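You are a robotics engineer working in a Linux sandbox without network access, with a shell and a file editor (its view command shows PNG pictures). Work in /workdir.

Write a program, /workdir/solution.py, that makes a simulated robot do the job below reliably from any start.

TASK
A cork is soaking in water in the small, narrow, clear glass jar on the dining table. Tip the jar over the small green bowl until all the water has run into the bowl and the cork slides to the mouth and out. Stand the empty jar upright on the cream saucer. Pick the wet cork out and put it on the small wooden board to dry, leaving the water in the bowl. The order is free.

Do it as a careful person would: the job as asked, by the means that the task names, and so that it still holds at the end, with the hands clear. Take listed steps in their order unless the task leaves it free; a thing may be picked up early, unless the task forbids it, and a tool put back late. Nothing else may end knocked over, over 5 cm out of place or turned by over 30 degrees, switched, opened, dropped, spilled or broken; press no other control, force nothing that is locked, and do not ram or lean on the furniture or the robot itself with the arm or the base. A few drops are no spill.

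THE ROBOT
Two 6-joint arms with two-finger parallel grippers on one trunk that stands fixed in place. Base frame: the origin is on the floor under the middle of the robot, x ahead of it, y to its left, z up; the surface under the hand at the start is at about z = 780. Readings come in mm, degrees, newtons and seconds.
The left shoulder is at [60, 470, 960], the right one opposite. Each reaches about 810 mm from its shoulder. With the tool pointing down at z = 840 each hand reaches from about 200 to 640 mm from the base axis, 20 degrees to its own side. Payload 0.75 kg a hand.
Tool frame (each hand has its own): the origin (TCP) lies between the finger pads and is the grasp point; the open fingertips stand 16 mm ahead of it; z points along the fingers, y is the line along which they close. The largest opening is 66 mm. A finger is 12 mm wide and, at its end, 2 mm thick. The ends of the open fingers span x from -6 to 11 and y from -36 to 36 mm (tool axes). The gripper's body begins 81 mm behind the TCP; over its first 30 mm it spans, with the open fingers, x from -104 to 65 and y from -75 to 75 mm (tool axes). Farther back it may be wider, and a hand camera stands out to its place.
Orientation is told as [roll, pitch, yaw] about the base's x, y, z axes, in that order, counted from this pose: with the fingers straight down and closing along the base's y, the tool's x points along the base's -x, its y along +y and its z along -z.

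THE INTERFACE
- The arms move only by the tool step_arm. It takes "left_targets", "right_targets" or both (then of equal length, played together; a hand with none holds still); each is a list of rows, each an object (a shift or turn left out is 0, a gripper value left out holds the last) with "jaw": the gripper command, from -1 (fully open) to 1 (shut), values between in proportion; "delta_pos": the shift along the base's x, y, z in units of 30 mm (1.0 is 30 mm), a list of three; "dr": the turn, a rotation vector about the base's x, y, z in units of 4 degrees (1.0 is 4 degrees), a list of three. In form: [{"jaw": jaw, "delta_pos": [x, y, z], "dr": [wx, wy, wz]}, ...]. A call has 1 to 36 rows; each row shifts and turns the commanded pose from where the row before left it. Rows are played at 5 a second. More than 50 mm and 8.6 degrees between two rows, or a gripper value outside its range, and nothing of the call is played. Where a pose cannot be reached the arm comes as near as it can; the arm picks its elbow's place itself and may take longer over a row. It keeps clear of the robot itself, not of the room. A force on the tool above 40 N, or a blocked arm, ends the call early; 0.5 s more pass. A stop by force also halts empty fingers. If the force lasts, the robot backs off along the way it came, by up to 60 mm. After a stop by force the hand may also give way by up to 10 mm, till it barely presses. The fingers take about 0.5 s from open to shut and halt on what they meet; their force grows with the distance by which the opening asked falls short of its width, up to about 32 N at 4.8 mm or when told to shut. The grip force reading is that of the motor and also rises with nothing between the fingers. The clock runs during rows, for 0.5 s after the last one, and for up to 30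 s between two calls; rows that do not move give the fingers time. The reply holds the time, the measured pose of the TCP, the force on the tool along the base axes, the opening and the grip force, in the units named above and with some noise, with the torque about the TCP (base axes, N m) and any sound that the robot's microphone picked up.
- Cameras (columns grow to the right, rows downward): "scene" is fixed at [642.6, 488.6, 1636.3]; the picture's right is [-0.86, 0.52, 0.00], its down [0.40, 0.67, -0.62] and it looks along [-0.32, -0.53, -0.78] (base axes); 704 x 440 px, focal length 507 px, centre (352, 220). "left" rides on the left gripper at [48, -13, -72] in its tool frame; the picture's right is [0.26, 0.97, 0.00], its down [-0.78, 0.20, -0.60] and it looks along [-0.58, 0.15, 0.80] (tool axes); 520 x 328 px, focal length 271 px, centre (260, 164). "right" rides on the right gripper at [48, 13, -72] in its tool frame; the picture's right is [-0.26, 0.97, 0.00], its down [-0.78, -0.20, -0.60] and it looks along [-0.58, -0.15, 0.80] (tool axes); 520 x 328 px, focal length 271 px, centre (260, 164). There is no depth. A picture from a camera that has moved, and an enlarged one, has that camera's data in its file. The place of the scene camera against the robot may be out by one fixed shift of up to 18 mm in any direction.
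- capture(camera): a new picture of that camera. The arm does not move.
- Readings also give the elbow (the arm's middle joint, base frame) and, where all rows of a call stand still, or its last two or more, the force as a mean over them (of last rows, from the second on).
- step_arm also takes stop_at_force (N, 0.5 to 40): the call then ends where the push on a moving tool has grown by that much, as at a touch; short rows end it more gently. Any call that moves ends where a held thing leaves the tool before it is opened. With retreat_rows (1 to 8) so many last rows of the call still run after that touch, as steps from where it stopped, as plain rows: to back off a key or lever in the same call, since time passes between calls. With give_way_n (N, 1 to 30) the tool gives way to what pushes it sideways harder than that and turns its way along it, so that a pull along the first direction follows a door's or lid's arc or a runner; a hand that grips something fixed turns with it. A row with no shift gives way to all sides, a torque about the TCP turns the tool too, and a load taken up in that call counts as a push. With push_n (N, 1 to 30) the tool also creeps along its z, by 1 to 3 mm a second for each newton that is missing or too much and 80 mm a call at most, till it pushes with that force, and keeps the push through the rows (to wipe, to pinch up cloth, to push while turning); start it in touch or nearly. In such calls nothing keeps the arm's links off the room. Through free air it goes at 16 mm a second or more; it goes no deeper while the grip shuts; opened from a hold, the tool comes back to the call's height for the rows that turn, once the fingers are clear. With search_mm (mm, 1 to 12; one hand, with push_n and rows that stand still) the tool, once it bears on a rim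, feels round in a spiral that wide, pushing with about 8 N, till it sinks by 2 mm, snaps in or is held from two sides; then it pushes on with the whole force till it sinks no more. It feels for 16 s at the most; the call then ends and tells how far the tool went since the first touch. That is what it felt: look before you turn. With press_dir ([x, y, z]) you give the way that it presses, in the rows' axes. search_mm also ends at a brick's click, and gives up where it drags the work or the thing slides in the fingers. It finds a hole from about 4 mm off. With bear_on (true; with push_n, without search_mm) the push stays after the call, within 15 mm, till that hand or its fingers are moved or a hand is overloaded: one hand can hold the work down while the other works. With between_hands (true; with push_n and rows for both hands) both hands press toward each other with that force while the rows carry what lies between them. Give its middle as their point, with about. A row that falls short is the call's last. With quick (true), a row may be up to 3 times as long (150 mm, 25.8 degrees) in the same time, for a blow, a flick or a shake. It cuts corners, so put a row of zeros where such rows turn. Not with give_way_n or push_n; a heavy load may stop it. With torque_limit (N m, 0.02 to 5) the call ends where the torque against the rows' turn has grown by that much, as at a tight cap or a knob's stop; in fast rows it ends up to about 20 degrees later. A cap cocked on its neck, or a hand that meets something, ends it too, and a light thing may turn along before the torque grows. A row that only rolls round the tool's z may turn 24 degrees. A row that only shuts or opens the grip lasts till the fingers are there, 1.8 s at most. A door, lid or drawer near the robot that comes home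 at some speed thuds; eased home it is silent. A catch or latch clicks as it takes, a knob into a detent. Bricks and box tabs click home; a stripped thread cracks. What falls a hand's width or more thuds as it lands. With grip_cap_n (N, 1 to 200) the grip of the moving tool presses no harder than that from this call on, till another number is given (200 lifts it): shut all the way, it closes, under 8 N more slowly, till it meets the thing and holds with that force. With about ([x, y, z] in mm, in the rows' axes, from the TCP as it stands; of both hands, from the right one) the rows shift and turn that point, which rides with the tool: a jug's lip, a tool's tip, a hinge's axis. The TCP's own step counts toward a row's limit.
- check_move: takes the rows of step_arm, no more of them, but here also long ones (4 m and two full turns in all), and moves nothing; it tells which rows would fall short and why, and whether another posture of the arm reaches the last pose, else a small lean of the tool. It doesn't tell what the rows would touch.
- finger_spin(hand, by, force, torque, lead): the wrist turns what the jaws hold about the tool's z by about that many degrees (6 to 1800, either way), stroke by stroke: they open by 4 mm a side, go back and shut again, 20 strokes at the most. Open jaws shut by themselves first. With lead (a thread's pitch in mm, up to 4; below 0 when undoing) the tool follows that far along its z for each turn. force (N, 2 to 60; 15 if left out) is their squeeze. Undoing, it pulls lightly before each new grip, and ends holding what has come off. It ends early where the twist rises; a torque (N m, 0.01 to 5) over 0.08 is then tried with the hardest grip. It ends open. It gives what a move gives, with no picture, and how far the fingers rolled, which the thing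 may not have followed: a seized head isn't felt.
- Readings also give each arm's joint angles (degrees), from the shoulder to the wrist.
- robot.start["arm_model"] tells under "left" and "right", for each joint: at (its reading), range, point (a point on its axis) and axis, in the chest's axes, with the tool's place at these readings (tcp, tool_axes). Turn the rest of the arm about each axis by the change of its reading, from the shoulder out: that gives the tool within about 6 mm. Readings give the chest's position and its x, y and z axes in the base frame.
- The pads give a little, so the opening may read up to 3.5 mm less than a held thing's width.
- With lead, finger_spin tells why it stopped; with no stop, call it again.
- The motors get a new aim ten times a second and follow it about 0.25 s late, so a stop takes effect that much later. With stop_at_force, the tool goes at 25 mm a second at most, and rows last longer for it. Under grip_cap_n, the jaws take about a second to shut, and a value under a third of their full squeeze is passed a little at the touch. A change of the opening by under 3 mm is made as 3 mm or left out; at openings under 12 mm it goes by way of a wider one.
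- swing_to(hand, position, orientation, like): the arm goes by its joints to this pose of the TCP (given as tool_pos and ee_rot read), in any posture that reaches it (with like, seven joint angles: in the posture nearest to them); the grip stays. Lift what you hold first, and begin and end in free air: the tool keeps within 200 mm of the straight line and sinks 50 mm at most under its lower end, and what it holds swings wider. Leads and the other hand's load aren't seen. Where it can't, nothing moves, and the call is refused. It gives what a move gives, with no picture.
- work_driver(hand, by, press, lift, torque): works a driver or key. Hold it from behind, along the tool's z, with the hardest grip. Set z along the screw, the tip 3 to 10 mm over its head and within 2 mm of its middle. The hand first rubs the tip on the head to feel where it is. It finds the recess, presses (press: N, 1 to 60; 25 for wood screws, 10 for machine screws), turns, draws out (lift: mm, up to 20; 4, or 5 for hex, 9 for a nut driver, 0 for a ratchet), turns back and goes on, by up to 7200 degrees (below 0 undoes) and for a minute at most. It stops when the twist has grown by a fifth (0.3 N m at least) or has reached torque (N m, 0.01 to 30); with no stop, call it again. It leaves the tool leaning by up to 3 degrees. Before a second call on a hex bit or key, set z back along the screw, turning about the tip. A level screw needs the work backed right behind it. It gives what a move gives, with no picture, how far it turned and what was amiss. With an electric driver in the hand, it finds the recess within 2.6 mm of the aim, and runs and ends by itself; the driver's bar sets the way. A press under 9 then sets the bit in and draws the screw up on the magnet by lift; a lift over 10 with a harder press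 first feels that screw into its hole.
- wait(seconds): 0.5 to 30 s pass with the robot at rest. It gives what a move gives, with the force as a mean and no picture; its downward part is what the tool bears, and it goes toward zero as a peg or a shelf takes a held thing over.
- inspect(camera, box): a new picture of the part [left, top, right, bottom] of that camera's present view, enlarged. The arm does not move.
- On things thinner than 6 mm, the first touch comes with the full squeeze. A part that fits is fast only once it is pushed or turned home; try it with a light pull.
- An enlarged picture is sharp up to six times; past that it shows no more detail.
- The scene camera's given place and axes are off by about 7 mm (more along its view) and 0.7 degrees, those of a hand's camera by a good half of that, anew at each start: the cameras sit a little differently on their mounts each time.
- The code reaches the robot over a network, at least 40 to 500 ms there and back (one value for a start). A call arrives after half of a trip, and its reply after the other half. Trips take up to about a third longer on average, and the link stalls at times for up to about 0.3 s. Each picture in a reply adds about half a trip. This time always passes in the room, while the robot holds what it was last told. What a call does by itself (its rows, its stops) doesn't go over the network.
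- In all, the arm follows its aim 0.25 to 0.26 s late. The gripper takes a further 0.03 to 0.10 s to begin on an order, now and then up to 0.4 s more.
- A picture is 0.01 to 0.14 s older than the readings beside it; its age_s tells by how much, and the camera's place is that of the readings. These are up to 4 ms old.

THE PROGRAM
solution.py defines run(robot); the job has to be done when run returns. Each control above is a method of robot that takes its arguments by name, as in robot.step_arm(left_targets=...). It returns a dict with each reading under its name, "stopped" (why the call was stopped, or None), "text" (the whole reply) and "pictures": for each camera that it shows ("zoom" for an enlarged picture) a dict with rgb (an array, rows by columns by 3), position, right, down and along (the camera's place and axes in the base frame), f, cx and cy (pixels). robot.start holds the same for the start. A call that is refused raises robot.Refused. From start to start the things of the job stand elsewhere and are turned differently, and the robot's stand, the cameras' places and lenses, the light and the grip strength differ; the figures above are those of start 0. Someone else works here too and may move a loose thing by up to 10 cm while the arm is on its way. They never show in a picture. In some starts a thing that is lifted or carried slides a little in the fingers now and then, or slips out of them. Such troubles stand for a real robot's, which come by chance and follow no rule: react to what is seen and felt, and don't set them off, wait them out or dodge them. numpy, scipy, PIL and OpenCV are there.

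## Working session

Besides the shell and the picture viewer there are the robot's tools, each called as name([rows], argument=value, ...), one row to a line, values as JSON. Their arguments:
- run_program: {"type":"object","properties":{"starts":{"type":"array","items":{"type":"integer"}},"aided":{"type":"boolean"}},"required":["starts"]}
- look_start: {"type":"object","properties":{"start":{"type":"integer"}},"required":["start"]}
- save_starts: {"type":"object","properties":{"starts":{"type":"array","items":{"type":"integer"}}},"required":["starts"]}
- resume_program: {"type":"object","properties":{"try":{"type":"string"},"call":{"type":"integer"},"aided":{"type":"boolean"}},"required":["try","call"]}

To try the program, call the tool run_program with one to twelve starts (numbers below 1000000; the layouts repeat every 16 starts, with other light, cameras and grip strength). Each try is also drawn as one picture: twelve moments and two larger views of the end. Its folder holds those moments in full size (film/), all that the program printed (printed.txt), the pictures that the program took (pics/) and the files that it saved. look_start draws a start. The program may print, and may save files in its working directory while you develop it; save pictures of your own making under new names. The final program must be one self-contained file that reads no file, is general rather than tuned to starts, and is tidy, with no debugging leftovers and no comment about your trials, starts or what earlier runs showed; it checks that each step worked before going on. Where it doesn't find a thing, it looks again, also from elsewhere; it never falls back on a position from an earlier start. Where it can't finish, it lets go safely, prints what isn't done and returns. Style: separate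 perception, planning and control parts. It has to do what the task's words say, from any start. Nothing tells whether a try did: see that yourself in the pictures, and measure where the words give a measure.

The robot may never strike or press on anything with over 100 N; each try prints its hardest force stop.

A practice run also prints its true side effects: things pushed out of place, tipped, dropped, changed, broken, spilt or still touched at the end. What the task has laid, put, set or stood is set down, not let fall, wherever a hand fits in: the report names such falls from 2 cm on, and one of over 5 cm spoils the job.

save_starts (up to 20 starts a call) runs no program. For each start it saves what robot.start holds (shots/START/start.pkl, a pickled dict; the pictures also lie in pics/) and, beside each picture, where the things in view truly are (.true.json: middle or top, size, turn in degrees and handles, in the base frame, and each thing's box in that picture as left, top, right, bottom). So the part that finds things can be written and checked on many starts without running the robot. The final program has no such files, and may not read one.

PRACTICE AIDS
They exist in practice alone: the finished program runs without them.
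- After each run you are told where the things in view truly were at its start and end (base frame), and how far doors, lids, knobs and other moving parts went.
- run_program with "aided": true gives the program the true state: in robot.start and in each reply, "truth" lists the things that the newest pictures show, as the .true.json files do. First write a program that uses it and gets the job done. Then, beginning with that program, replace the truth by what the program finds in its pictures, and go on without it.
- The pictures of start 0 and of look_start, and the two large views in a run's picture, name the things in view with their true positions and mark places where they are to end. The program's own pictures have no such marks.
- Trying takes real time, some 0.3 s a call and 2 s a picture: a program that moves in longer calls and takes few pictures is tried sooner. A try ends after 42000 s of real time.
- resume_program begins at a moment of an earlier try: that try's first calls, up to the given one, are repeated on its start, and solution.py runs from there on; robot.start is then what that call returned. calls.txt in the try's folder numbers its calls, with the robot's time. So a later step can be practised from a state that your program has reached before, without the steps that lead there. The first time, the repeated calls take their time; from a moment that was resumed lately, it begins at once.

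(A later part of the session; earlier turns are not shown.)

```bash
cd /workdir; ls dev runs | head -150; cat dev/z_log.py; cat dev/build.sh; ls runs/018_start444; cat runs/018_start444/printed.txt
```

```text
dev:
an1.py
an_cork.py
an_f2.py
an_f3.py
an_f4.py
an_fric.py
an_lat.py
an_pour.py
an_td.py
an_touch.py
base.py
big13.pkl
build.sh
camerr.py
cloth.pkl
col.py
common.py
corks.pkl
evalf.py
ex1.py
ex2.py
exp_grip.py
fing.py
flat.py
gt.py
inbowl.pkl
inhand.py
inhand_pics.py
kin.py
m0.png
m1.png
m2.png
map.pkl
mapembed.py
mkexp.py
mkmap.py
mkmap2.py
mock.py
mont.py
o1.txt
o2.txt
o3.txt
reg0.py
reg1.py
replay.py
solution_005.py
src_004
src_005b
src_011b
src_016
t_bb.py
t_cf.py
t_cf2.py
t_cf3.py
t_cl2.py
t_cl3.py
t_cl4.py
t_cloth.py
t_core.py
t_cork.py
t_fb.py
t_fine.py
t_h3.py
t_h4.py
t_held.py
t_held2.py
t_injar.py
t_js.py
t_mount.py
t_obs.py
t_one.py
t_pl.py
t_plan.py
t_plan2.py
t_plan3.py
t_prop.py
t_prop2.py
t_prop3.py
t_prop4.py
t_sc2.py
t_sc3.py
t_scene.py
t_sl.py
t_sl2.py
t_start.py
t_tilt.py
t_wb.py
x_drop.py
x_slide.py
z_log.py

runs:
002_start13
003_start0
004_start1
004_start13
004_start8
005_start16
005_start18
005_start19
005_start21
005_start23
005_start24
005_start25
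005_start27
005_start28
005_start29
005_start30
005_start31
006_start19
007_start30
010_start17
010_start18
010_start19
010_start20
010_start22
010_start23
010_start24
010_start25
010_start26
010_start28
010_start29
010_start30
011_start200
011_start201
011_start202
011_start203
011_start204
011_start205
011_start206
011_start207
011_start208
011_start209
011_start210
011_start211
015_start201
015_start207
015_start400
015_start401
015_start402
015_start403
015_start404
015_start405
015_start406
015_start408
015_start409
015_start411
016_start416
016_start418


# ---------------- development logging
import pickle, time, traceback
np.set_printoptions(suppress=True, linewidth=220, precision=1)
LOG = []
_print = print
LINES = []
def print(*a):
    line = ' '.join(str(x) for x in a); LINES.append(line)
    if line.startswith(('Trouble', 'NOT DONE', 'Traceback')): _print('#%d' % PX.n, line)
_run, _find, _follow, _share, _view = run, find, Arm.follow, share, Arm.view
class Proxy:
    def __init__(s, robot): s.r = robot; s.start = robot.start; s.Refused = robot.Refused; s.n = 0; s.clock = 0
    def __getattr__(s, name):
        def call(**kw):
            r = getattr(s.r, name)(**kw); s.n += 1; s.clock = r.get('clock', s.clock)
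            LOG.append(('call', s.n, name, kw, {k: v for k, v in r.items() if k != 'pictures'}))
            extra = [l for l in r['text'].split('\n') if l and 'clock' in r and not l.startswith(('left_', 'right_', 'chest', 'clock', 'truth')) and 'allow a turn' not in l and 'stops so far' not in l]
            if extra or r['stopped']: print('   TEXT', r['stopped'], extra)
            if 'truth' in r:
                for t in r['truth']:
                    if 'foot_top_z' in t:
                        now = (np.array(t['centre']), t.get('tilt')); old = TRUE.get(t['name'])
                        if old is None or np.linalg.norm(now[0] - old[0]) > 1.9 or abs(now[1] - old[1]) > 2:
                            if t['name'] in ('glass jar', 'cork', 'bowl', 'saucer', 'wooden board') or old: print('      true', t['name'], now[0], 'tilt', now[1], 'yaw', t['yaw'])
                            TRUE[t['name']] = now
            if name == 'step_arm' and len({tuple(x) for x in kw.get('left_targets', kw.get('right_targets'))}) == 1:
                side = 'left' if 'left_targets' in kw else 'right'; print('#%d jaw' % s.n, r[side + '_gripper_width'], r[side + '_grip_force'], r[side + '_tool_pos'])
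            return r
        return call
TRUE = {}
def find(view, shape, near, radius, *a, **k):
    t = time.process_time(); s = _find(view, shape, near, radius, *a, **k); full = shape if any(v is shape for v in globals().values()) else [v for v in globals().values() if isinstance(v, Shape) and v.field is shape.field and v.name == shape.name and v.least_score == shape.least_score and any(b is s.body for b in v.bodies)][-1]; bi = [i for i, b in enumerate(full.bodies) if b is s.body][0]
    print('#%d   find %s %.2f' % (PX.n, shape.name, s.score), 'b%d' % bi, s.place, 'yaw %.0f' % s.yaw, 'lean', np.array(s.lean), 'moved', s.place - near, '%.2fs' % (time.process_time() - t))
    LOG.append(('find', PX.n, [n for n, v in globals().items() if v is full][0], pack(view) if view.pivot is None else None, (near, radius, (), {}), (s.place, s.yaw, s.score, s.lean, bi)))
    return s
def pack(view): return dict(view.__dict__, rgb=view.rgb.astype(np.float16), free=np.packbits(view.free))
def share(view, field, points):
    x = _share(view, field, points); print('#%d   share %s %.3f' % (PX.n, field.__name__, x))
    LOG.append(('share', PX.n, field.__name__, points, x)); return x
def follow(s, poses, in_free_air=True):
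    q0 = s.kin.joints(*s.pose, s.bend); trim = s.trim.copy(); way = s.way.copy()
    try: return _follow(s, poses, in_free_air)
    finally:
        q = s.kin.joints(*s.pose, s.bend); qd = s.kin.joints(*poses[-1], s.bend); r = [x for x in LOG if x[0] == 'call'][-1][4]
        LOG.append(('move', PX.n, s.side, q0, qd, q, s.kin.joints(*s.aim, s.bend), way, s.way.copy(), trim, in_free_air))
        print('#%d %s t=%.1f n=%d' % (PX.n, s.side[0], PX.clock, len(poses)), poses[-1][0], 'err', s.position - poses[-1][0], 'dq', q - qd, 'way', ''.join('-0+'[int(w) + 1] for w in s.way), 'F', r.get(s.side + '_wrist_force'), 'w', s.opening)
def view(s):
    old = s.camera.shift; v = _view(s)
    if np.linalg.norm(s.camera.shift - old) > .5: print('      mount', s.side, s.camera.shift)
    LOG.append(('view', PX.n, s.side, pack(v), s.pose, s.opening, s.holding))
    return v
Arm.follow, Arm.view = follow, view
def run(robot):
    global PX
    PX = Proxy(robot); LOG.append(('start', robot.start))
    for t in robot.start.get('truth', []):
        if t['name'] in ('glass jar', 'cork', 'bowl', 'saucer', 'wooden board'): TRUE[t['name']] = (np.array(t['centre']), t['tilt']); print('      true', t['name'], t['centre'])
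    try: _run(PX)
    except Exception: print(traceback.format_exc())
    finally: pickle.dump(LOG, open('log.pkl', 'wb')); open('log.txt', 'w').write('\n'.join(LINES) + '\n')
#!/bin/bash
cd /workdir; cat src/*.py > solution.py; [ "$1" = dev ] && cat dev/z_log.py >> solution.py; python -m py_compile solution.py && rm -rf __pycache__; wc -l solution.py
calls.txt
film
film.png
log.pkl
log.txt
pics
printed.txt
solution.py
#72 Trouble: the right hand missed its grip.
```

```bash
cd /workdir; cat dev/t_cork.py dev/t_one.py dev/an_lat.py dev/common.py; cut -c1-230 runs/018_start444/log.txt | sed -n 55,130p
```

```text
from replay import *
ims=[];lab=[]; redo=sys.argv[1].endswith('+'); want=sys.argv[1].strip('+').split(',')
for d in sys.argv[2:]:
    out=[]
    for n,name,v,(near,radius,a,k),(place,yaw,score,lean,*rest),T in finds(d):
        if name not in want: continue
        s=sight(name,place,yaw,score,lean,*rest)
        if redo: s=find(v,s.shape,near,radius)
        bi=[i for i,b in enumerate(s.shape.bodies) if b is s.body][0]
        out.append('#%d %.2f>%.2f b%d y%3.0f d%.0f'%(n,score,s.score,bi,s.yaw%360,apart(s.place,place)))
        v.rgb=(np.clip(v.rgb,0,255)/255)**.7*255
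        im=draw(v,[s],2); c=(v.project(s.place+12*UP)*2).astype(int); h=int(max(60,80*v.scale(s.place))); im=np.pad(im,((400,400),(400,400),(0,0)))
        ims.append(cv2.resize(im[c[1]+400-h:c[1]+400+h,c[0]+400-h:c[0]+400+h],(200,200),interpolation=cv2.INTER_AREA)); lab.append(f'{d[:3]}_{d[9:]} #{n} b{bi} {s.score:.2f} t{T["cork"]["tilt"]}')
    print(d,'tilt',T['cork']['tilt'],' | '.join(out))
show(ims,lab,9)
from replay import *
ims=[];lab=[]
for a in sys.argv[1:]:
    d,nn=a.split('#')
    for n,name,v,(near,radius,aa,k),(place,yaw,score,lean,*rest),T in finds(d):
        if n==int(nn) and name.startswith('CORK'):
            s=find(v,getattr(M,name),near,radius); print(a,s.score,s.place,s.yaw,T['cork'],T['bowl']['centre'],v.position)
            ims+=[draw(v,[s],2),cv2.resize(np.repeat((np.clip(cork_field(v,near),0,1)*255).astype(np.uint8)[...,None],3,2),None,fx=2,fy=2)]; lab+=[a,a]
show(ims,lab,2)
from replay import *
for d in sys.argv[1:]:
    look=None
    for x,lv,T in events(d):
        if x[0]=='find' and x[2]=='CORK_IN_BOWL' and lv[5]<45:
            look=(x[5],lv[4],np.array(T['cork']['centre']),np.array(T['bowl']['centre']),T['cork']['tilt']); bt=0
        if x[0]=='call' and look:
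            bt=max(bt,T['bowl']['tilt'])
            if x[2]=='step_arm' and x[3].get('grip_cap_n'):
                r=x[4]; A=gt.rot_of(r['right_ee_rot']); p=np.array(r['right_tool_pos']); (place,yaw,score,lean,bi),pose,c0,b0,t0=look
                mid=sight('CORK_IN_BOWL',place,yaw,score,lean,bi).points().mean(0); c1=np.array(T['cork']['centre'])
                planned=(p-mid)@A[:,1]; got=(c1-c0)@A[:,1]; out=A[:2,1]@level(heading_of(p-[60,-470,0]))[:2]
                print('%-13s t%3d tilt %2.0f closing %3.0f planned %5.1f got %5.1f err %5.1f  y.out %4.1f w %.0f  bowl moved %.0f rocked %d  along %.1f'%(d,t0,np.degrees(np.arccos(-A[2,2])),np.degrees(np.arcsin(A[2,1])),planned,got,got-planned,out,r['right_gripper_width'],apart(T['bowl']['centre'],b0),bt,(p-mid)@A[:,0])); look=None
import sys,pickle,json,time,glob,os; sys.path.insert(0,'/workdir/dev')
import gt
from mont import mont
import types
S=types.ModuleType('S'); sys.modules['S']=S
exec(compile(''.join(open(f).read() for f in sorted(glob.glob('/workdir/src/*.py'))),'S.py','exec'),S.__dict__)
from S import *
np.set_printoptions(suppress=True,linewidth=220,precision=1)
NAMES={'jar':'glass jar','bowl':'bowl','saucer':'saucer','board':'wooden board','cork':'cork'}
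def hand_view(pic,start,side,opening=66,shift=None):
    v0=View.of(start['pictures'][side]); A0=gt.rot_of(start[side+'_ee_rot']); v=View.of(pic)
    M=v.axes.T@v0.axes; axes=M@A0; v.pivot=v.position+M@(start[side+'_tool_pos']-v0.position); sc=None
    if shift is None: shift,sc=mount_shift(v,axes,opening)
    v.position=v.position+axes@shift; v.free=without_fingers(v,axes,opening)
    return v,axes,shift,sc
def draw(v,sights,k=1):
    im=np.clip(v.rgb,0,255).astype(np.uint8); im[~v.free]=im[~v.free]//2+np.array([0,0,60],np.uint8)
    if k!=1: im=cv2.resize(im,None,fx=k,fy=k,interpolation=cv2.INTER_CUBIC)
    for s in sights:
        l=v.leaned(s.lean); u=(l.project(outline(l,s.points(),40)[0])+.5)*k-.5
        for p in u: cv2.circle(im,tuple(np.clip(p*8,-1e5,1e5).astype(int)),6,(255,0,255) if s.score>=s.shape.least_score else (0,255,255),-1,cv2.LINE_AA,3)
        cv2.putText(im,'%s %.2f'%(s.shape.name,s.score),tuple(np.clip(u.min(0),10,1500).astype(int)),0,.4,(255,255,255))
    return im
#17   find jar 0.56 b0 [491.9  -0.1 813.9] yaw 7 lean [0.5 0. ] moved [-3.2 -1.6  2.2] 0.06s
#17   find jar 0.54 b0 [491.6   0.1 810.6] yaw 5 lean [ 0.8 -0.1] moved [-3.5 -1.5  2.8] 0.06s
#17   find jar 0.36 b0 [491.8  -9.7 804.9] yaw 9 lean [-0.9 -1.2] moved [ -3.3 -11.2   1.2] 0.06s
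#17   find bowl 0.74 b0 [ 521.3 -137.   785.7] yaw 10 lean [0. 0.] moved [ 10.5 -10.6   4.6] 0.11s
      true glass jar [489. -13. 890.] tilt 0 yaw -93.0
      true cork [489. -13. 872.] tilt 38 yaw -97.0
#18 l t=34.5 n=2 [493.4  -8.  901. ] err [ 1.  -0.5  2.4] dq [-0.3 -0.3  0.1  0.2  0.9 -0.5] way ++-+-+ F [-9.5, 16.4, 3.6] w 46.8
      true glass jar [ 563. -105.  910.] tilt 90 yaw 111.0
      true cork [ 570. -102.  902.] tilt 86 yaw 116.0
#19 jaw 46.8 33.3 [555.7, -107.1, 910.2]
      true glass jar [ 530. -141.  937.] tilt 139 yaw 41.0
      true cork [ 503. -132.  797.] tilt 90 yaw -126.0
#20 jaw 46.8 32.4 [529.7, -132.1, 925.9]
#21 jaw 46.8 33.1 [529.6, -132.1, 925.4]
#21 l t=51.7 n=66 [ 530.4 -132.6  927.8] err [-0.8  0.5 -2.4] dq [ 0.1 -0.   0.1  1.1 -0.2 -0.5] way +++--- F [-0.2, 2.5, 3.9] w 46.8
   TEXT stopped in row 21 (left hand): the force on the tool passed its limit at 40 N (the readings are from after the stop); the commanded pose is now the measured one ['stopped in row 21 (left hand): the force on the tool passed
      true glass jar [561. -88. 910.] tilt 68 yaw -135.0
#22 jaw 46.8 33.3 [555.6, -92.6, 915.2]
#23 jaw 46.8 32.8 [555.8, -92.6, 915.0]
   TEXT stopped in row 6 (left hand): the force on the tool passed its limit at 40 N (the readings are from after the stop); the commanded pose is now the measured one ['stopped in row 6 (left hand): the force on the tool passed i
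      true glass jar [563. -88. 923.] tilt 66 yaw -129.0
#24 jaw 46.8 32.8 [557.2, -91.6, 929.3]
#25 jaw 46.8 32.7 [557.2, -91.6, 929.3]
      true glass jar [525. -42. 910.] tilt 39 yaw -114.0
#26 jaw 46.8 32.5 [523.9, -44.9, 920.9]
      true glass jar [491. -14. 906.] tilt 2 yaw -91.0
#27 l t=76.8 n=29 [493.4  -8.  907. ] err [ 2.1 -1.3 12.1] dq [ 0.5 -0.2 -2.   2.5 -3.  -3.4] way +-+-++ F [6.9, -6.9, -8.2] w 46.8
      true glass jar [457. 172. 889.] tilt 1 yaw -81.0
#28 l t=80.3 n=12 [466.1 175.3 896. ] err [-4.6  2.3  5.7] dq [ 0.3 -1.6  0.2  5.9  0.4 -6.4] way --+--+ F [9.4, -13.3, -8.9] w 46.8
#29   find saucer 0.95 b0 [471.1 183.5 783. ] yaw 0 lean [ 2.6 -1.3] moved [5.  8.2 2. ] 0.04s
#30   share cork_field 0.031
      true glass jar [464. 182. 881.] tilt 2 yaw -79.0
#31 l t=82.8 n=1 [471.1 183.5 896. ] err [-3.1  3.8 -2.9] dq [ 0.  -0.3  0.2  3.9  0.2 -4.3] way -++--+ F [-0.8, -0.5, 5.5] w 46.8
#32   find saucer 0.87 b0 [471.6 183.1 782.8] yaw 0 lean [ 2.5 -1.2] moved [ 0.4 -0.4  1.8] 0.05s
      true glass jar [467. 179. 879.] tilt 1 yaw -79.0
#33 l t=84.6 n=1 [471.6 183.1 892.8] err [-0.6  2.  -2.1] dq [-0.1  0.  -0.2  3.   0.3 -3.2] way -+---+ F [-10.0, 8.5, 3.7] w 46.8
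#34   find saucer 0.87 b0 [470.1 182.8 782.7] yaw -0 lean [ 2.5 -0.7] moved [-1.4 -0.3 -0.1] 0.05s
      true glass jar [463. 175. 858.] tilt 0 yaw -80.0
#35 l t=86.8 n=3 [470.1 182.8 870.7] err [-2.8 -1.  -0.2] dq [ 0.1 -0.4  0.1  1.1  0.8 -1.3] way +++--+ F [2.6, -1.2, 4.6] w 46.8
      true glass jar [462. 174. 853.] tilt 0 yaw -81.0
#36 l t=88.2 n=2 [470.1 182.8 866.7] err [-3.  -2.4 -1.3] dq [ 0.1 -0.2  0.1  0.1  1.  -0.4] way -+---+ F [-5.8, 4.8, 7.1] w 46.8
      true glass jar [463. 174. 851.] tilt 0 yaw -81.0
#37 l t=89.7 n=2 [470.1 182.8 862.7] err [-2.5 -2.5  1.1] dq [ 0.2 -0.4  0.1  0.3  0.8 -0.4] way -+---+ F [-0.7, 2.9, 5.7] w 46.8
      true glass jar [463. 174. 848.] tilt 0 yaw -81.0
#38 l t=91.1 n=2 [470.1 182.8 858.7] err [-1.9 -2.6  1.3] dq [ 0.1 -0.4 -0.1  0.6  1.  -0.7] way -+---+ F [-2.7, 2.9, 5.6] w 46.8
      true glass jar [461. 174. 840.] tilt 0 yaw -81.0
#39 l t=92.6 n=2 [470.1 182.8 854.7] err [-4.  -2.  -2.1] dq [ 0.1 -0.1  0.5 -1.4  0.7  1.4] way -++--+ F [2.5, -2.6, 6.1] w 46.8
      true glass jar [462. 174. 838.] tilt 0 yaw -81.0
#40 l t=94.0 n=2 [470.1 182.8 850.7] err [-3.7 -2.  -0.4] dq [ 0.1 -0.4  0.4 -0.4  1.1  0.2] way -+---+ F [-6.2, 5.3, 5.7] w 46.8
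      true glass jar [461. 173. 834.] tilt 0 yaw -81.0
#41 l t=95.5 n=2 [470.1 182.8 846.7] err [-3.8 -2.6 -0.8] dq [ 0.1 -0.4  0.3 -0.7  1.3  0.3] way -+---+ F [-5.6, 4.7, 6.8] w 46.8
      true glass jar [463. 173. 833.] tilt 0 yaw -81.0
#42 l t=96.9 n=2 [470.1 182.8 842.7] err [-2.8 -3.3  2.9] dq [ 0.1 -0.7  0.3 -1.   1.   0.4] way -+---+ F [-7.8, 7.2, 9.6] w 46.8
#43 l t=98.1 n=1 [470.1 182.8 845.6] err [-2.6 -3.2  0. ] dq [ 0.1 -0.2  0.2 -1.1  0.8  0.8] way -+-+-- F [-6.2, 5.7, 5.1] w 46.8
#44 jaw 65.9 0.1 [467.9, 181.1, 845.1]
#45 l t=101.9 n=5 [432.7 191.1 886.2] err [-1.2 -3.3  0.8] dq [ 0.1 -0.1 -0.1 -0.4  0.6  0.2] way +-+++- F [11.6, -9.2, -9.4] w 65.9
#46 l t=103.8 n=4 [431.5 187.8 951. ] err [4.8 3.5 2.1] dq [-0.   0.4 -0.5 -0.5 -1.8  0.1] way +--++- F [1.3, 0.6, -10.0] w 65.9
#47   find saucer 1.00 b0 [469.2 189.6 781.5] yaw 1 lean [ 4.8 -0.9] moved [-0.9  6.8  0.5] 0.05s
#47   find jar 0.88 b0 [462.4 177.2 788. ] yaw 0 lean [ 3.3 -0.6] moved [-7.7 -5.6  0.3] 0.11s
#48 l t=106.3 n=3 [436.3 191.3 996. ] err [4.3 0.7 1.7] dq [ 0.   0.6 -0.5 -2.  -1.   1.9] way +--+-- F [1.3, 0.3, -9.3] w 65.9
#49 l t=108.9 n=8 [ 490.4  378.6 1046. ] err [3.9 1.9 5.1] dq [ 0.3  0.4 -0.5 -3.3 -0.9  3. ] way ---+-- F [1.5, 0.1, -8.2] w 65.9
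#50 r t=110.8 n=4 [ 418.7 -347.5  971. ] err [-2.5  0.5  1.2] dq [ 0.2 -0.5  0.4 -0.  -0.   0. ] way +++--+ F [3.2, 0.7, 6.5] w 65.9
#51   find board 0.84 b0 [ 470.4 -349.3  778.3] yaw 95 lean [1.3 2.2] moved [  2.5 -18.5  -2.7] 0.27s
#52   find cork 0.22 b0 [ 415.3 -366.5  801. ] yaw 96 lean [-0. -0.] moved [-55.1 -17.2  -0. ] 0.79s
#53 r t=116.5 n=7 [ 479.1 -167.5  971. ] err [ 0.2  1.5 -6.4] dq [ 0.1  0.   1.2 -0.  -1.5  0.4] way ++--+- F [-16.9, -13.3, -5.4] w 65.9
#54   find bowl 0.74 b0 [ 525.9 -134.8  779.6] yaw 152 lean [-0.  0.] moved [ 4.6  2.3 -1.4] 0.11s
#55 r t=119.0 n=3 [ 499.5 -153.8  904.6] err [-2.2  0.6  1.3] dq [ 0.2 -0.1 -0.1  0.1  0.6 -0. ] way -++--- F [4.0, 3.5, 5.5] w 65.9
#56   find bowl 0.63 b0 [ 521.6 -128.   777.5] yaw -7 lean [0. 0.] moved [-4.4  6.8 -2.1] 0.11s
#57   find cork 0.99 b0 [ 512.  -140.8  780.4] yaw 330 lean [ 0. -0.] moved [ -9.5 -12.7  -5.6] 0.70s
#58 r t=125.2 n=12 [ 497.1 -132.2  889. ] err [ 0.9 -0.4 -3.1] dq [ 0.4 -0.5  1.6 -1.4 -1.9  0.3] way ++-+++ F [-19.7, -16.3, -3.6] w 65.9
#59   find cork 0.97 b0 [ 510.9 -138.   782.6] yaw 147 lean [0. 0.] moved [-1.1  2.8 -3.4] 0.52s
#60 jaw 40.0 0.1 [498.1, -132.3, 885.9]
#61 r t=129.3 n=2 [ 510.9 -138.   842. ] err [-2.6 -1.8 -0.2] dq [ 0.1 -0.4  0.8 -0.2  0.1  0.1] way -+-+-+ F [-18.6, -13.5, 0.1] w 40.0
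#62   find cork 1.00 b0 [ 506.1 -134.9  779.7] yaw 147 lean [0. 0.] moved [-4.8  3.1 -6.3] 0.24s
#63 r t=131.3 n=1 [ 506.8 -134.8  838.8] err [ 0.6 -1.  -1.9] dq [-0.1  0.   0.4  0.  -0.5  0.1] way ++++-+ F [-12.7, -10.5, 0.6] w 40.0
#64 r t=132.7 n=2 [ 506.8 -134.8  827.2] err [ 0.3 -0.   1.9] dq [-0.   0.1 -0.5  0.1  0.5  0.1] way ++++-- F [-1.8, -1.1, 4.0] w 40.0
```

```bash
cd /workdir; cut -c1-200 runs/018_start444/log.txt | sed -n 130,230p; cat dev/replay.py
```

```text
#64 r t=132.7 n=2 [ 506.8 -134.8  827.2] err [ 0.3 -0.   1.9] dq [-0.   0.1 -0.5  0.1  0.5  0.1] way ++++-- F [-1.8, -1.1, 4.0] w 40.0
#65 r t=134.1 n=2 [ 506.8 -134.8  823.2] err [0.3 0.8 3.2] dq [ 0.  -0.2 -0.2  0.1  0.2  0. ] way ++++-- F [4.7, 2.5, 5.6] w 40.0
#66 r t=135.6 n=2 [ 506.8 -134.8  819.2] err [0.1 1.1 1.2] dq [ 0.   0.1 -0.5  0.1  0.4  0.1] way ++++-- F [2.9, 1.5, 5.4] w 40.0
#67 r t=137.1 n=2 [ 506.8 -134.8  815.2] err [-0.2  0.8  2.4] dq [ 0.  -0.3  0.   0.1  0.   0.1] way ++++-- F [4.6, 4.0, 5.2] w 40.0
      true cork [ 504. -136.  798.] tilt 90 yaw -128.0
#68 r t=138.5 n=2 [ 506.8 -134.8  812.9] err [-1.   0.9  2.1] dq [ 0.1 -0.2 -0.   0.1  0.3  0. ] way ++++-- F [-4.4, -4.5, 4.6] w 40.0
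      true cork [ 519. -141.  799.] tilt 82 yaw -75.0
#69 jaw 28.8 0.0 [504.7, -134.5, 810.4]
      true cork [ 518. -137.  798.] tilt 90 yaw 97.0
#70 r t=141.6 n=2 [ 506.8 -134.8  809.7] err [-1.1  1.5  0.7] dq [ 0.1  0.  -0.2  0.3  0.3  0. ] way +++--- F [4.5, 2.9, 4.6] w 28.8
#71 r t=143.1 n=2 [ 506.8 -134.8  806.5] err [-1.   1.8  2.2] dq [ 0.1 -0.1 -0.2  0.2  0.3  0.1] way +++--- F [4.0, 2.1, 5.1] w 28.8
      true bowl [ 515. -122.  811.] tilt 0 yaw 63.0
      true cork [ 526. -132.  797.] tilt 90 yaw 119.0
#72 jaw 0.0 23.6 [504.9, -133.0, 805.3]
Trouble: the right hand missed its grip.
      true bowl [ 513. -127.  812.] tilt 0 yaw 62.0
      true cork [ 530. -130.  800.] tilt 101 yaw -49.0
#73 jaw 40.0 0.1 [504.8, -133.0, 804.5]
      true cork [ 527. -132.  798.] tilt 90 yaw -43.0
#74 r t=149.4 n=5 [ 505.1 -133.2  864.5] err [ 0.  2. -1.] dq [ 0.1  0.5 -0.7  0.2  0.3 -0. ] way +---+- F [-2.3, -1.1, -9.0] w 40.0
#75 r t=151.7 n=6 [ 497.1 -137.2  951. ] err [1.1 1.4 1.3] dq [ 0.   0.5 -1.2  0.   0.6 -0.2] way +---++ F [-0.9, 0.4, -7.6] w 40.0
#76 jaw 65.9 0.1 [498.2, -135.6, 957.9]
#77 r t=157.6 n=9 [ 420.5 -364.   971. ] err [ 3.  -1.  12.5] dq [-1.1 -0.2 -2.2  1.5  2.3 -0.8] way --+--- F [15.0, 4.3, 2.5] w 65.9
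#78   find board 0.68 b0 [ 473.2 -357.2  790.7] yaw 4 lean [-0.   1.6] moved [ 2.8 -7.9  9.7] 0.30s
#79   find cork 0.48 b2 [ 532.1 -359.6  801. ] yaw -3 lean [-0.  0.] moved [58.9 -2.4  0. ] 0.77s
#80 r t=163.0 n=8 [ 471.8 -164.9  971. ] err [-3.3  1.8 -7.8] dq [ 0.4  0.3  1.  -0.  -0.7  0.2] way ++--+- F [-17.5, -13.0, -6.5] w 65.9
#81   find bowl 0.79 b0 [ 526.5 -140.6  780.1] yaw -11 lean [ 0. -0.] moved [  4.9 -12.6  -0.9] 0.14s
#82 r t=165.3 n=3 [ 499.9 -159.4  905.1] err [-3.5 -0.5 -1.1] dq [ 0.2 -0.5  1.2 -0.1 -0.4  0.1] way -+---- F [-17.6, -11.2, -1.1] w 65.9
#83   find bowl 0.63 b0 [ 520.5 -135.4  777.5] yaw -8 lean [0.1 0. ] moved [-6.   5.2 -2.6] 0.10s
#84   find cork 0.94 b0 [ 536.3 -137.9  782.3] yaw 231 lean [-0. -0.] moved [15.9 -2.5 -3.7] 0.83s
#85 r t=168.8 n=3 [ 516.7 -157.6  889. ] err [ 0.5 -0.6 -0.5] dq [-0.1  0.5 -0.8 -0.1  0.9  0.1] way -+-+-- F [-16.6, -11.2, 0.3] w 65.9
#86   find cork 0.92 b0 [ 534.4 -136.8  780.5] yaw 231 lean [-0.  0.] moved [-1.9  1.1 -5.5] 0.48s
#87 jaw 39.2 0.1 [519.3, -157.6, 889.1]
#88 r t=174.6 n=2 [ 532.  -138.5  842. ] err [ 2.2  0.1 -1.2] dq [-0.2 -0.1  0.4  0.3 -1.  -0.9] way ++--++ F [-23.1, -15.7, -1.1] w 39.2
#89   find cork 0.68 b0 [ 535.1 -128.4  779.9] yaw 51 lean [ 0. -0.] moved [ 0.7  8.4 -6.1] 0.29s
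#90 r t=176.8 n=1 [ 530.5 -132.   837.9] err [-2.2 -0.4 -3.5] dq [ 0.1  0.5 -0.2  0.1  0.6  0.3] way +-+--+ F [24.3, 16.9, -3.1] w 39.2
#91 r t=178.1 n=1 [ 531.  -131.7  831.7] err [-1.   0.2  0.7] dq [ 0.1 -0.3  0.4 -0.  -0.1  0.3] way +++--- F [8.3, 5.3, 4.2] w 39.2
#92 r t=179.3 n=1 [ 531.4 -131.4  827.2] err [0.3 1.3 3.1] dq [ 0.1 -0.3  0.1  0.  -0.2  0. ] way ++---- F [-18.8, -14.0, 1.7] w 39.2
#93 r t=180.7 n=2 [ 531.7 -131.1  823.2] err [0.5 1.5 3.4] dq [ 0.1 -0.3 -0.1  0.  -0.1 -0.1] way ++---- F [-13.6, -8.9, 2.8] w 39.2
#94 r t=182.2 n=2 [ 532.1 -130.9  819.2] err [1.  1.8 4.1] dq [ 0.1 -0.4 -0.  -0.  -0.2 -0. ] way ++---- F [-8.5, -6.3, 2.8] w 39.2
#95 r t=183.7 n=2 [ 532.4 -130.6  815.2] err [1.  1.4 4.7] dq [ 0.1 -0.5  0.1 -0.  -0.2 -0.2] way ++---- F [-10.0, -7.0, 3.0] w 39.2
      true cork [ 522. -129.  797.] tilt 91 yaw -40.0
#96 r t=185.1 n=2 [ 532.8 -130.4  811.2] err [1.2 1.7 5.5] dq [ 0.1 -0.6  0.   0.  -0.2 -0.2] way ++---+ F [-9.0, -4.9, 3.9] w 38.9
      true cork [ 525. -137.  797.] tilt 88 yaw -48.0
#97 jaw 28.1 0.0 [534.9, -128.3, 815.8]
      true cork [ 528. -140.  798.] tilt 90 yaw -49.0
#98 r t=188.7 n=2 [ 533.1 -130.2  807.2] err [2.1 2.2 6.4] dq [ 0.  -0.7  0.3  0.  -0.7 -0.2] way ++---+ F [-3.3, -2.6, 3.6] w 28.1
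#99 r t=190.2 n=2 [ 533.5 -129.9  803.2] err [2.  2.  6.7] dq [ 0.  -0.8  0.3  0.  -0.7 -0.2] way ++---+ F [1.1, 1.1, 5.1] w 28.1
      true cork [ 526. -137.  797.] tilt 91 yaw -57.0
#100 r t=191.6 n=2 [ 533.7 -129.8  800.6] err [2.2 2.  7.7] dq [ 0.  -1.   0.4  0.1 -0.7 -0.3] way ++---+ F [1.8, 1.3, 4.9] w 28.1
      true cork [ 527. -141.  797.] tilt 89 yaw -46.0
#101 jaw 22.0 13.4 [535.8, -128.4, 806.1]
      true cork [ 526. -141.  875.] tilt 89 yaw -44.0
#102 r t=195.5 n=5 [ 534.9 -129.1  886. ] err [ 1.3  0.9 -1.2] dq [ 0.   0.2 -0.  -0.1 -0.5 -0. ] way +---++ F [-0.5, 0.3, -7.8] w 22.0
      true cork [ 423. -430.  883.] tilt 92 yaw -42.0
#103 r t=201.2 n=20 [ 419.6 -419.   881. ] err [ 9.3 -2.5 13.1] dq [-0.7 -0.  -2.9  0.3  2.8 -1.3] way --++-- F [13.4, 2.9, -3.8] w 22.0
#104   find board 0.49 b0 [ 464.9 -370.2  774.7] yaw 96 lean [ 1.6 -1.5] moved [ -8.3 -13.   -6.3] 0.30s
      true cork [ 457. -378.  880.] tilt 91 yaw -43.0
#105 r t=203.6 n=3 [ 464.9 -370.2  891.1] err [-0.1  1.1  0.2] dq [ 0.1  0.1 -0.1  0.1  0.1 -0.3] way ++--++ F [-14.0, -4.2, -1.8] w 22.0
      true cork [ 456. -381.  829.] tilt 90 yaw -46.0
#106 r t=205.8 n=6 [ 464.9 -370.2  839.1] err [-2.   0.   0.9] dq [ 0.1 -0.2  0.1 -0.1  0.4  0.4] way -+++-- F [3.4, 1.6, 5.8] w 22.0
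      true cork [ 456. -381.  825.] tilt 90 yaw -46.0
#107 r t=207.3 n=2 [ 464.9 -370.2  835.1] err [-1.8  0.1  0.8] dq [ 0.1 -0.1  0.  -0.2  0.6  0.5] way -+++-- F [2.6, 1.0, 5.8] w 22.0
      true cork [ 456. -381.  822.] tilt 90 yaw -46.0
#108 r t=208.7 n=2 [ 464.9 -370.2  831.1] err [-1.3  0.1  1.8] dq [ 0.1 -0.2 -0.1 -0.1  0.7  0.5] way -+++-- F [3.1, 0.4, 7.0] w 22.0
      true cork [ 456. -382.  816.] tilt 90 yaw -46.0
#109 r t=210.1 n=2 [ 464.9 -370.2  827.1] err [-1.6  0.   0.6] dq [ 0.  -0.1  0.  -0.   0.5  0.4] way -+++-- F [2.9, 0.4, 5.4] w 22.0
      true cork [ 456. -382.  813.] tilt 90 yaw -46.0
#110 r t=211.6 n=2 [ 464.9 -370.2  823.1] err [-1.8  0.   1.1] dq [ 0.1 -0.3  0.2 -0.1  0.4  0.5] way -+++-- F [4.0, -0.2, 5.4] w 22.0
#111 r t=213.5 n=2 [ 464.9 -370.2  819.1] err [-1.7  0.6  3.5] dq [ 0.  -0.6  0.2  0.3  0.5  0.2] way -+++-- F [1.0, -0.6, 11.1] w 21.6
#112 r t=214.7 n=1 [ 464.9 -370.2  822.6] err [-1.3  0.3  0.3] dq [-0.  -0.2  0.3  0.3 -0.   0.2] way -+---- F [-10.8, -1.9, 6.0] w 21.6
      true cork [ 453. -379.  813.] tilt 90 yaw -49.0
#113 jaw 40.3 0.1 [464.1, -369.9, 822.8]
#114 r t=218.4 n=5 [ 459.6 -373.1  882.5] err [0.3 1.2 1.6] dq [ 0.2 -0.3  0.  -0.2 -0.2  0.5] way ----++ F [-1.3, 0.0, -9.8] w 40.3
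#115 r t=220.5 n=5 [ 459.9 -371.9  951. ] err [ 2.9 -1.2 -0.2] dq [-0.3  0.5 -0.6  0.   0.1 -0.3] way ----++ F [-0.8, 1.0, -9.0] w 40.3
#116 jaw 65.9 0.1 [463.5, -373.7, 952.2]
#117 r t=224.6 n=7 [ 414.4 -382.6  971. ] err [ 1.8 -0.9  2.5] dq [ 0.  -0.6  0.3 -0.4 -0.9  0.3] way +-+-++ F [14.2, 3.9, 0.1] w 65.9
#118   find board 0.82 b0 [ 461.4 -354.7  788.1] yaw 4 lean [0.9 0.6] moved [-3.5 15.5  7.1] 0.28s
#119   find cork 0.81 b0 [ 459.5 -399.8  801. ] yaw 227 lean [0. 0.] moved [ -2.  -45.1   0. ] 0.56s
#120 r t=228.0 n=2 [ 416.2 -383.5  991. ] err [-1.5 -0.1 -1.3] dq [ 0.  -0.1  0.4 -0.  -0.2  0.4] way +---++ F [-0.5, 1.5, -8.7] w 65.9
#121 r t=229.4 n=2 [ 412.1 -395.1 1041. ] err [ 1.3 -1.5  0.7] dq [-0.1  0.2 -0.4 -0.3  0.3  0.3] way ---++- F [-1.5, -0.6, -8.5] w 65.9
Done: pour the water and the cork into the bowl.
Done: stand the jar on the saucer.
Done: clear the left hand.
Done: put the cork on the board.
Done: clear the right hand.
"""replay logged finds with the present perception code: replay.py filter[+] run..."""
from common import *
import S as M
def unpack(v):
    v=dict(v); h,w=v['rgb'].shape[:2]; v['rgb']=v['rgb'].astype(np.float32); v['free']=np.unpackbits(v['free'])[:h*w].reshape(h,w)>0; return View(**v)
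def events(d):
    LOG=pickle.load(open(f'/workdir/runs/{d}/log.pkl','rb')); T={t['name']:t for t in LOG[0][1].get('truth',[])}; last=None
    for x in LOG:
        if x[0]=='call':
            for t in x[4].get('truth',[]): T[t['name']]=t
        if x[0]=='view': last=x
        yield x,last,dict(T)
def finds(d):
    for x,last,T in events(d):
        if x[0]=='find': yield x[1],x[2],unpack(x[3] or last[3]),x[4],x[5],T
def sight(name,place,yaw,score,lean,body=0):
    sh=getattr(M,name); return Sighting(sh,sh.bodies[min(body,len(sh.bodies)-1)],place,yaw,score,lean)
def show(ims,lab,cols=4,out='m0.png'):
    mont(ims,cols,'/workdir/dev/'+out,min(1800/cols/ims[0].shape[1],1500/ims[0].shape[0]/((len(ims)+cols-1)//cols)),lab)
if __name__=='__main__':
    ims=[];lab=[]; redo=sys.argv[1].endswith('+'); want=sys.argv[1].strip('+').split(',')
    for d in sys.argv[2:]:
        for n,name,v,(near,radius,a,k),(place,yaw,score,lean,*rest),T in finds(d):
            if name not in want or v.pivot is None: continue
            s=sight(name,place,yaw,score,lean,*rest)
            if redo: s=find(v,s.shape,near,radius); print(d,n,name,'%.2f -> %.2f'%(score,s.score),s.place-place,s.lean)
            ims.append(draw(v,[s])); lab.append(f'{d} #{n}')
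    show(ims,lab)
```

```bash
cd /workdir/dev; python t_cork.py CORK_IN_BOWL 018_start441 018_start443 018_start444; python an_lat.py $(cd ../runs; ls -d 018_* 016_*)
```

```text
018_start441 tilt 90 #49 0.95>0.95 b0 y 46 d0 | #51 0.96>0.96 b0 y226 d0 | #54 0.94>0.94 b0 y226 d0 | #75 0.98>0.98 b0 y133 d0 | #77 0.98>0.98 b0 y132 d0 | #80 0.96>0.96 b0 y312 d0
018_start443 tilt 0 #72 0.91>0.91 b0 y177 d0 | #74 0.88>0.88 b0 y176 d0 | #77 0.84>0.84 b0 y176 d0 | #99 0.86>0.86 b1 y347 d0 | #101 0.85>0.85 b1 y358 d0 | #104 0.82>0.82 b1 y 24 d0
018_start444 tilt 90 #57 0.99>0.99 b0 y330 d0 | #59 0.97>0.97 b0 y147 d0 | #62 1.00>1.00 b0 y147 d0 | #84 0.94>0.94 b0 y231 d0 | #86 0.92>0.92 b0 y231 d0 | #89 0.68>0.68 b0 y 51 d0
016_start416  t 90 tilt  0 closing   0 planned  -0.2 got  -2.1 err  -1.9  y.out  0.8 w 22  bowl moved 0 rocked 0  along -0.1
016_start418  t 90 tilt  0 closing   0 planned   3.1 got   3.0 err  -0.1  y.out  0.7 w 22  bowl moved 0 rocked 0  along -1.4
016_start421  t 90 tilt  0 closing   0 planned   0.9 got   0.0 err  -0.9  y.out -0.5 w 22  bowl moved 0 rocked 0  along 0.0
016_start421  t 90 tilt  0 closing  -0 planned  -1.0 got  -2.0 err  -1.0  y.out -0.7 w 21  bowl moved 0 rocked 0  along -0.2
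016_start423  t 90 tilt  1 closing   0 planned   0.1 got  -0.9 err  -1.0  y.out  0.4 w 22  bowl moved 0 rocked 0  along -3.1
016_start424  t 90 tilt 15 closing -15 planned  -1.8 got  -1.6 err   0.2  y.out -0.9 w 22  bowl moved 2 rocked 2  along 0.4
016_start424  t 90 tilt  6 closing  -4 planned   0.2 got   0.0 err  -0.2  y.out -0.7 w 22  bowl moved 13 rocked 0  along 0.3
016_start425  t 90 tilt 21 closing  12 planned  -2.6 got  -2.5 err   0.1  y.out  0.5 w 22  bowl moved 1 rocked 0  along 0.8
016_start427  t 91 tilt 15 closing  11 planned  -1.1 got  -3.0 err  -1.9  y.out  0.7 w 22  bowl moved 0 rocked 0  along -0.3
016_start428  t 91 tilt  7 closing   3 planned  -0.7 got  -6.1 err  -5.4  y.out  0.4 w 21  bowl moved 0 rocked 0  along -1.7
018_start433  t 90 tilt  0 closing   0 planned   0.9 got   0.0 err  -0.9  y.out  1.0 w 22  bowl moved 0 rocked 0  along 1.0
018_start436  t 90 tilt  0 closing  -0 planned  -0.3 got  -1.4 err  -1.1  y.out -1.0 w 22  bowl moved 0 rocked 0  along -1.7
018_start437  t 90 tilt  0 closing   0 planned   0.0 got   1.0 err   1.0  y.out  0.9 w 22  bowl moved 0 rocked 0  along 0.3
018_start439  t 90 tilt  0 closing  -0 planned  -0.9 got  -2.6 err  -1.6  y.out -0.9 w 22  bowl moved 0 rocked 0  along 0.1
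018_start440  t 90 tilt 18 closing  11 planned  -1.4 got  -1.3 err   0.1  y.out  0.6 w 22  bowl moved 0 rocked 0  along 1.1
018_start441  t 90 tilt 15 closing  -0 planned  -0.6 got  15.3 err  15.8  y.out -0.0 w 0  bowl moved 1 rocked 2  along -2.1
018_start441  t 90 tilt 21 closing -21 planned   1.6 got   0.1 err  -1.5  y.out -0.9 w 22  bowl moved 0 rocked 0  along -1.6
018_start442  t 90 tilt  0 closing   0 planned   0.4 got  -2.2 err  -2.6  y.out  1.0 w 22  bowl moved 0 rocked 0  along -0.8
018_start443  t 90 tilt  9 closing   7 planned   1.4 got   7.9 err   6.5  y.out  0.7 w 1  bowl moved 1 rocked 0  along -1.4
018_start443  t  0 tilt 18 closing   0 planned   0.8 got  -3.5 err  -4.2  y.out  0.0 w 22  bowl moved 0 rocked 0  along 2.8
018_start444  t 90 tilt  0 closing  -0 planned   0.9 got  12.4 err  11.5  y.out  0.9 w 0  bowl moved 2 rocked 1  along 2.6
018_start444  t 90 tilt  7 closing  -2 planned  -1.1 got  -5.6 err  -4.5  y.out -0.3 w 22  bowl moved 1 rocked 0  along -2.7
018_start445  t 90 tilt  0 closing   0 planned   2.9 got   3.1 err   0.2  y.out -0.6 w 22  bowl moved 0 rocked 0  along 1.5
018_start446  t 90 tilt  0 closing   0 planned   0.2 got   0.0 err  -0.2  y.out  0.8 w 22  bowl moved 0 rocked 0  along -0.2
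018_start447  t 90 tilt  0 closing   0 planned  -0.3 got  -0.0 err   0.3  y.out  0.3 w 22  bowl moved 0 rocked 0  along -0.7
```

View /workdir/dev/m0.png

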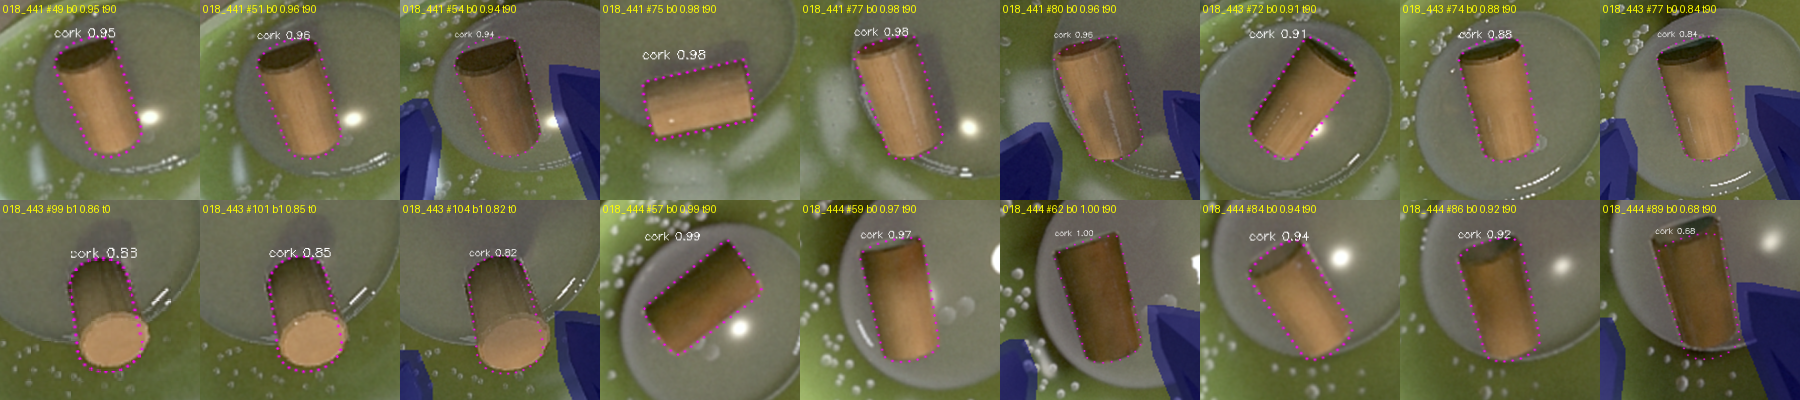

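```bash
cd /workdir; sed -n '/^#49 /,/^#66 /p' runs/018_start441/log.txt | cut -c1-180; grep mount runs/018_start44[134]/log.txt;  sed -n '/^#72 /,/^#90 /p' runs/018_start443/log.txt | cut -c1-180
```

```text
#49   find cork 0.95 b0 [506.4 -43.2 790.9] yaw 46 lean [ 0. -0.] moved [  2.  -11.5   4.9] 0.72s
#50 r t=93.1 n=2 [474.4 -74.6 889. ] err [-1.6  2.1  0. ] dq [ 0.2 -0.4  0.9  0.1 -1.2  0.3] way -+--+- F [-17.2, -14.8, -1.4] w 65.9
#51   find cork 0.96 b0 [505.2 -44.5 790.3] yaw 226 lean [ 0. -0.] moved [-1.2 -1.3  4.3] 0.58s
#52 jaw 40.0 0.1 [473.8, -72.0, 888.9]
#53 r t=97.0 n=2 [494.3 -54.9 842. ] err [-2.6 -2.7 -1.4] dq [-0.  -0.5  1.2  0.1 -0.3 -0.2] way -+--+- F [-16.8, -14.6, 1.3] w 40.0
#54   find cork 0.94 b0 [504.2 -45.7 788.8] yaw 226 lean [ 0. -0.] moved [-1.  -1.2  2.8] 0.25s
#55 r t=98.6 n=1 [496.9 -52.6 839.4] err [1.9 0.5 1.2] dq [-0.   0.3 -0.7 -0.3  0.3  0.1] way -+--++ F [-18.7, -17.9, 0.5] w 40.0
#56 r t=100.0 n=2 [499.5 -50.1 825.9] err [ 0.4  0.3 -0.4] dq [-0.   0.1 -0.2  0.   0.   0. ] way -+-+-- F [-13.3, -10.8, 2.9] w 40.0
#57 r t=101.3 n=2 [500.3 -49.4 821.9] err [ 0.9  0.7 -0.6] dq [-0.   0.4 -0.7  0.   0.4  0. ] way -+-+-- F [-17.0, -14.8, 3.2] w 40.0
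#58 r t=102.6 n=2 [501.1 -48.6 817.9] err [1.8 1.3 2.3] dq [-0.  -0.  -0.3 -0.  -0.2 -0. ] way -+-+-- F [-6.8, -6.2, 3.3] w 39.8
      true cork [517. -33. 799.] tilt 90 yaw -53.0
#59 r t=103.9 n=2 [501.9 -47.9 813.9] err [0.1 1.6 0.6] dq [ 0.   0.1 -0.3  0.3 -0.  -0.3] way -+-+-- F [-11.6, -10.7, 4.2] w 39.8
      true cork [513. -35. 798.] tilt 90 yaw -21.0
#60 jaw 29.0 0.0 [502.3, -46.7, 812.2]
      true cork [516. -20. 802.] tilt 109 yaw -14.0
#61 r t=106.7 n=2 [502.6 -47.1 809.9] err [0.9 0.9 0.8] dq [-0.   0.1 -0.3  0.2  0.  -0.1] way -+---- F [-15.9, -14.4, 4.4] w 28.8
      true bowl [504. -36. 812.] tilt 1 yaw -135.0
      true cork [515. -24. 801.] tilt 103 yaw -14.0
#62 r t=108.0 n=2 [503.4 -46.4 805.9] err [1.3 1.1 1.3] dq [-0.   0.2 -0.5  0.1  0.2 -0.1] way -+---- F [-18.4, -16.8, 3.6] w 28.8
      true cork [512. -21. 798.] tilt 90 yaw 31.0
#63 jaw 0.0 25.9 [505.2, -45.4, 806.8]
Trouble: the right hand missed its grip.
      true bowl [505. -41. 811.] tilt 0 yaw -130.0
      true cork [520. -27. 798.] tilt 90 yaw 42.0
#64 jaw 40.0 0.1 [505.5, -44.4, 807.8]
#65 r t=114.4 n=5 [496.9 -52.7 866.2] err [ 0.8  1.3 -6.2] dq [-0.   0.9 -0.6  0.2 -0.2 -0.1] way --+-+- F [19.6, 19.7, -3.5] w 40.0
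#66 r t=116.6 n=6 [490.9 -57.9 951. ] err [2.3 0.7 1.5] dq [-0.   0.8 -1.7 -0.2  1.   0.4] way ----+- F [1.4, 2.3, -7.1] w 40.0
#72   find cork 0.91 b0 [501.3 -73.5 784.1] yaw 177 lean [ 0. -0.] moved [-11.1  -8.1  -1.9] 1.00s
#73 r t=117.7 n=9 [472.  -83.3 889. ] err [ 2.6 -0.3 -0.9] dq [ 0.1 -0.2  0.7 -0.9 -1.3  0.6] way ++-+++ F [-15.9, -16.7, -1.8] w 66.0
#74   find cork 0.88 b0 [499.9 -72.3 787.3] yaw 176 lean [ 0. -0.] moved [-1.4  1.2  1.3] 0.63s
#75 jaw 40.0 0.1 [474.6, -83.3, 888.1]
#76 r t=121.3 n=2 [493.3 -78.2 842. ] err [-2.5 -0.3 -0.2] dq [ 0.2 -0.2  0.4 -0.1  0.2  0.3] way -+-+-- F [-15.4, -13.3, 2.5] w 40.0
#77   find cork 0.84 b0 [497.4 -70.6 785.8] yaw 176 lean [0. 0.] moved [-2.5  1.6 -0.2] 0.24s
#78 r t=122.8 n=1 [493.4 -75.2 839.4] err [ 0.2 -0.9 -0. ] dq [-0.1 -0.3  0.7 -0.1 -0.6  0. ] way -+-+-- F [-15.8, -13.1, 2.6] w 40.0
#79 r t=124.1 n=2 [494.9 -73.9 827. ] err [ 0.4 -1.2 -1. ] dq [-0.1  0.1  0.  -0.1  0.1 -0. ] way -+-+-- F [-16.6, -16.3, 1.8] w 40.0
#80 r t=125.3 n=2 [495.4 -73.4 823. ] err [ 0.6 -1.2 -0.8] dq [-0.1  0.   0.1 -0.1 -0.1 -0. ] way -+-+-- F [-12.5, -11.4, 2.8] w 40.0
#81 r t=126.6 n=2 [495.8 -73.  819. ] err [ 0.1 -0.7 -0.4] dq [-0.   0.   0.  -0.2  0.   0.1] way ++-+-- F [-15.4, -14.3, 3.7] w 40.0
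      true cork [509. -73. 798.] tilt 86 yaw 101.0
#82 r t=127.8 n=2 [496.2 -72.6 815.6] err [ 0.3 -0.6  0.7] dq [-0.  -0.2  0.2 -0.1 -0.2  0. ] way ++-+-- F [-12.3, -12.5, 3.7] w 39.8
      true cork [517. -69. 798.] tilt 89 yaw 127.0
#83 jaw 28.8 0.1 [497.2, -72.1, 814.7]
      true cork [521. -72. 797.] tilt 91 yaw 99.0
#84 r t=130.6 n=2 [496.7 -72.2 811.6] err [-0.2 -0.5  0.2] dq [ 0.  -0.1  0.2 -0.1 -0.   0.1] way ++++-- F [4.3, 3.6, 4.7] w 28.8
#85 r t=131.8 n=2 [497.2 -71.8 807.6] err [-0.3 -0.6 -0.9] dq [-0.   0.1  0.  -0.1  0.1  0.1] way ++-+-- F [-15.8, -14.2, 3.2] w 28.8
   TEXT stopped in row 1 (right hand): the held thing left the tool; the commanded pose is now the measured one ['stopped in row 1 (right hand): the held thing left the tool; the c
      true cork [526. -64. 799.] tilt 94 yaw 145.0
#86 jaw 0.8 0.4 [498.3, -70.4, 806.7]
      true bowl [512. -66. 811.] tilt 0 yaw 82.0
#87 jaw 0.8 0.1 [498.1, -70.6, 806.7]
Trouble: the right hand missed its grip.
      true bowl [509. -70. 811.] tilt 0 yaw 84.0
      true cork [521. -60. 805.] tilt 1 yaw 152.0
#88 jaw 39.8 0.1 [497.9, -70.6, 806.8]
#89 r t=138.5 n=5 [492.5 -75.5 866.2] err [6.8 5.4 3.2] dq [ 0.   2.1 -4.6 -0.3  2.4 -0. ] way +--++- F [15.9, 12.9, -3.1] w 39.8
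#90 r t=140.6 n=6 [491.9 -76.8 951. ] err [ 6.4  7.2 14.2] dq [ 0.1  1.1 -4.4  0.   1.1  0.1] way +--++- F [-2.8, -3.0, -8.4] w 39.8
```

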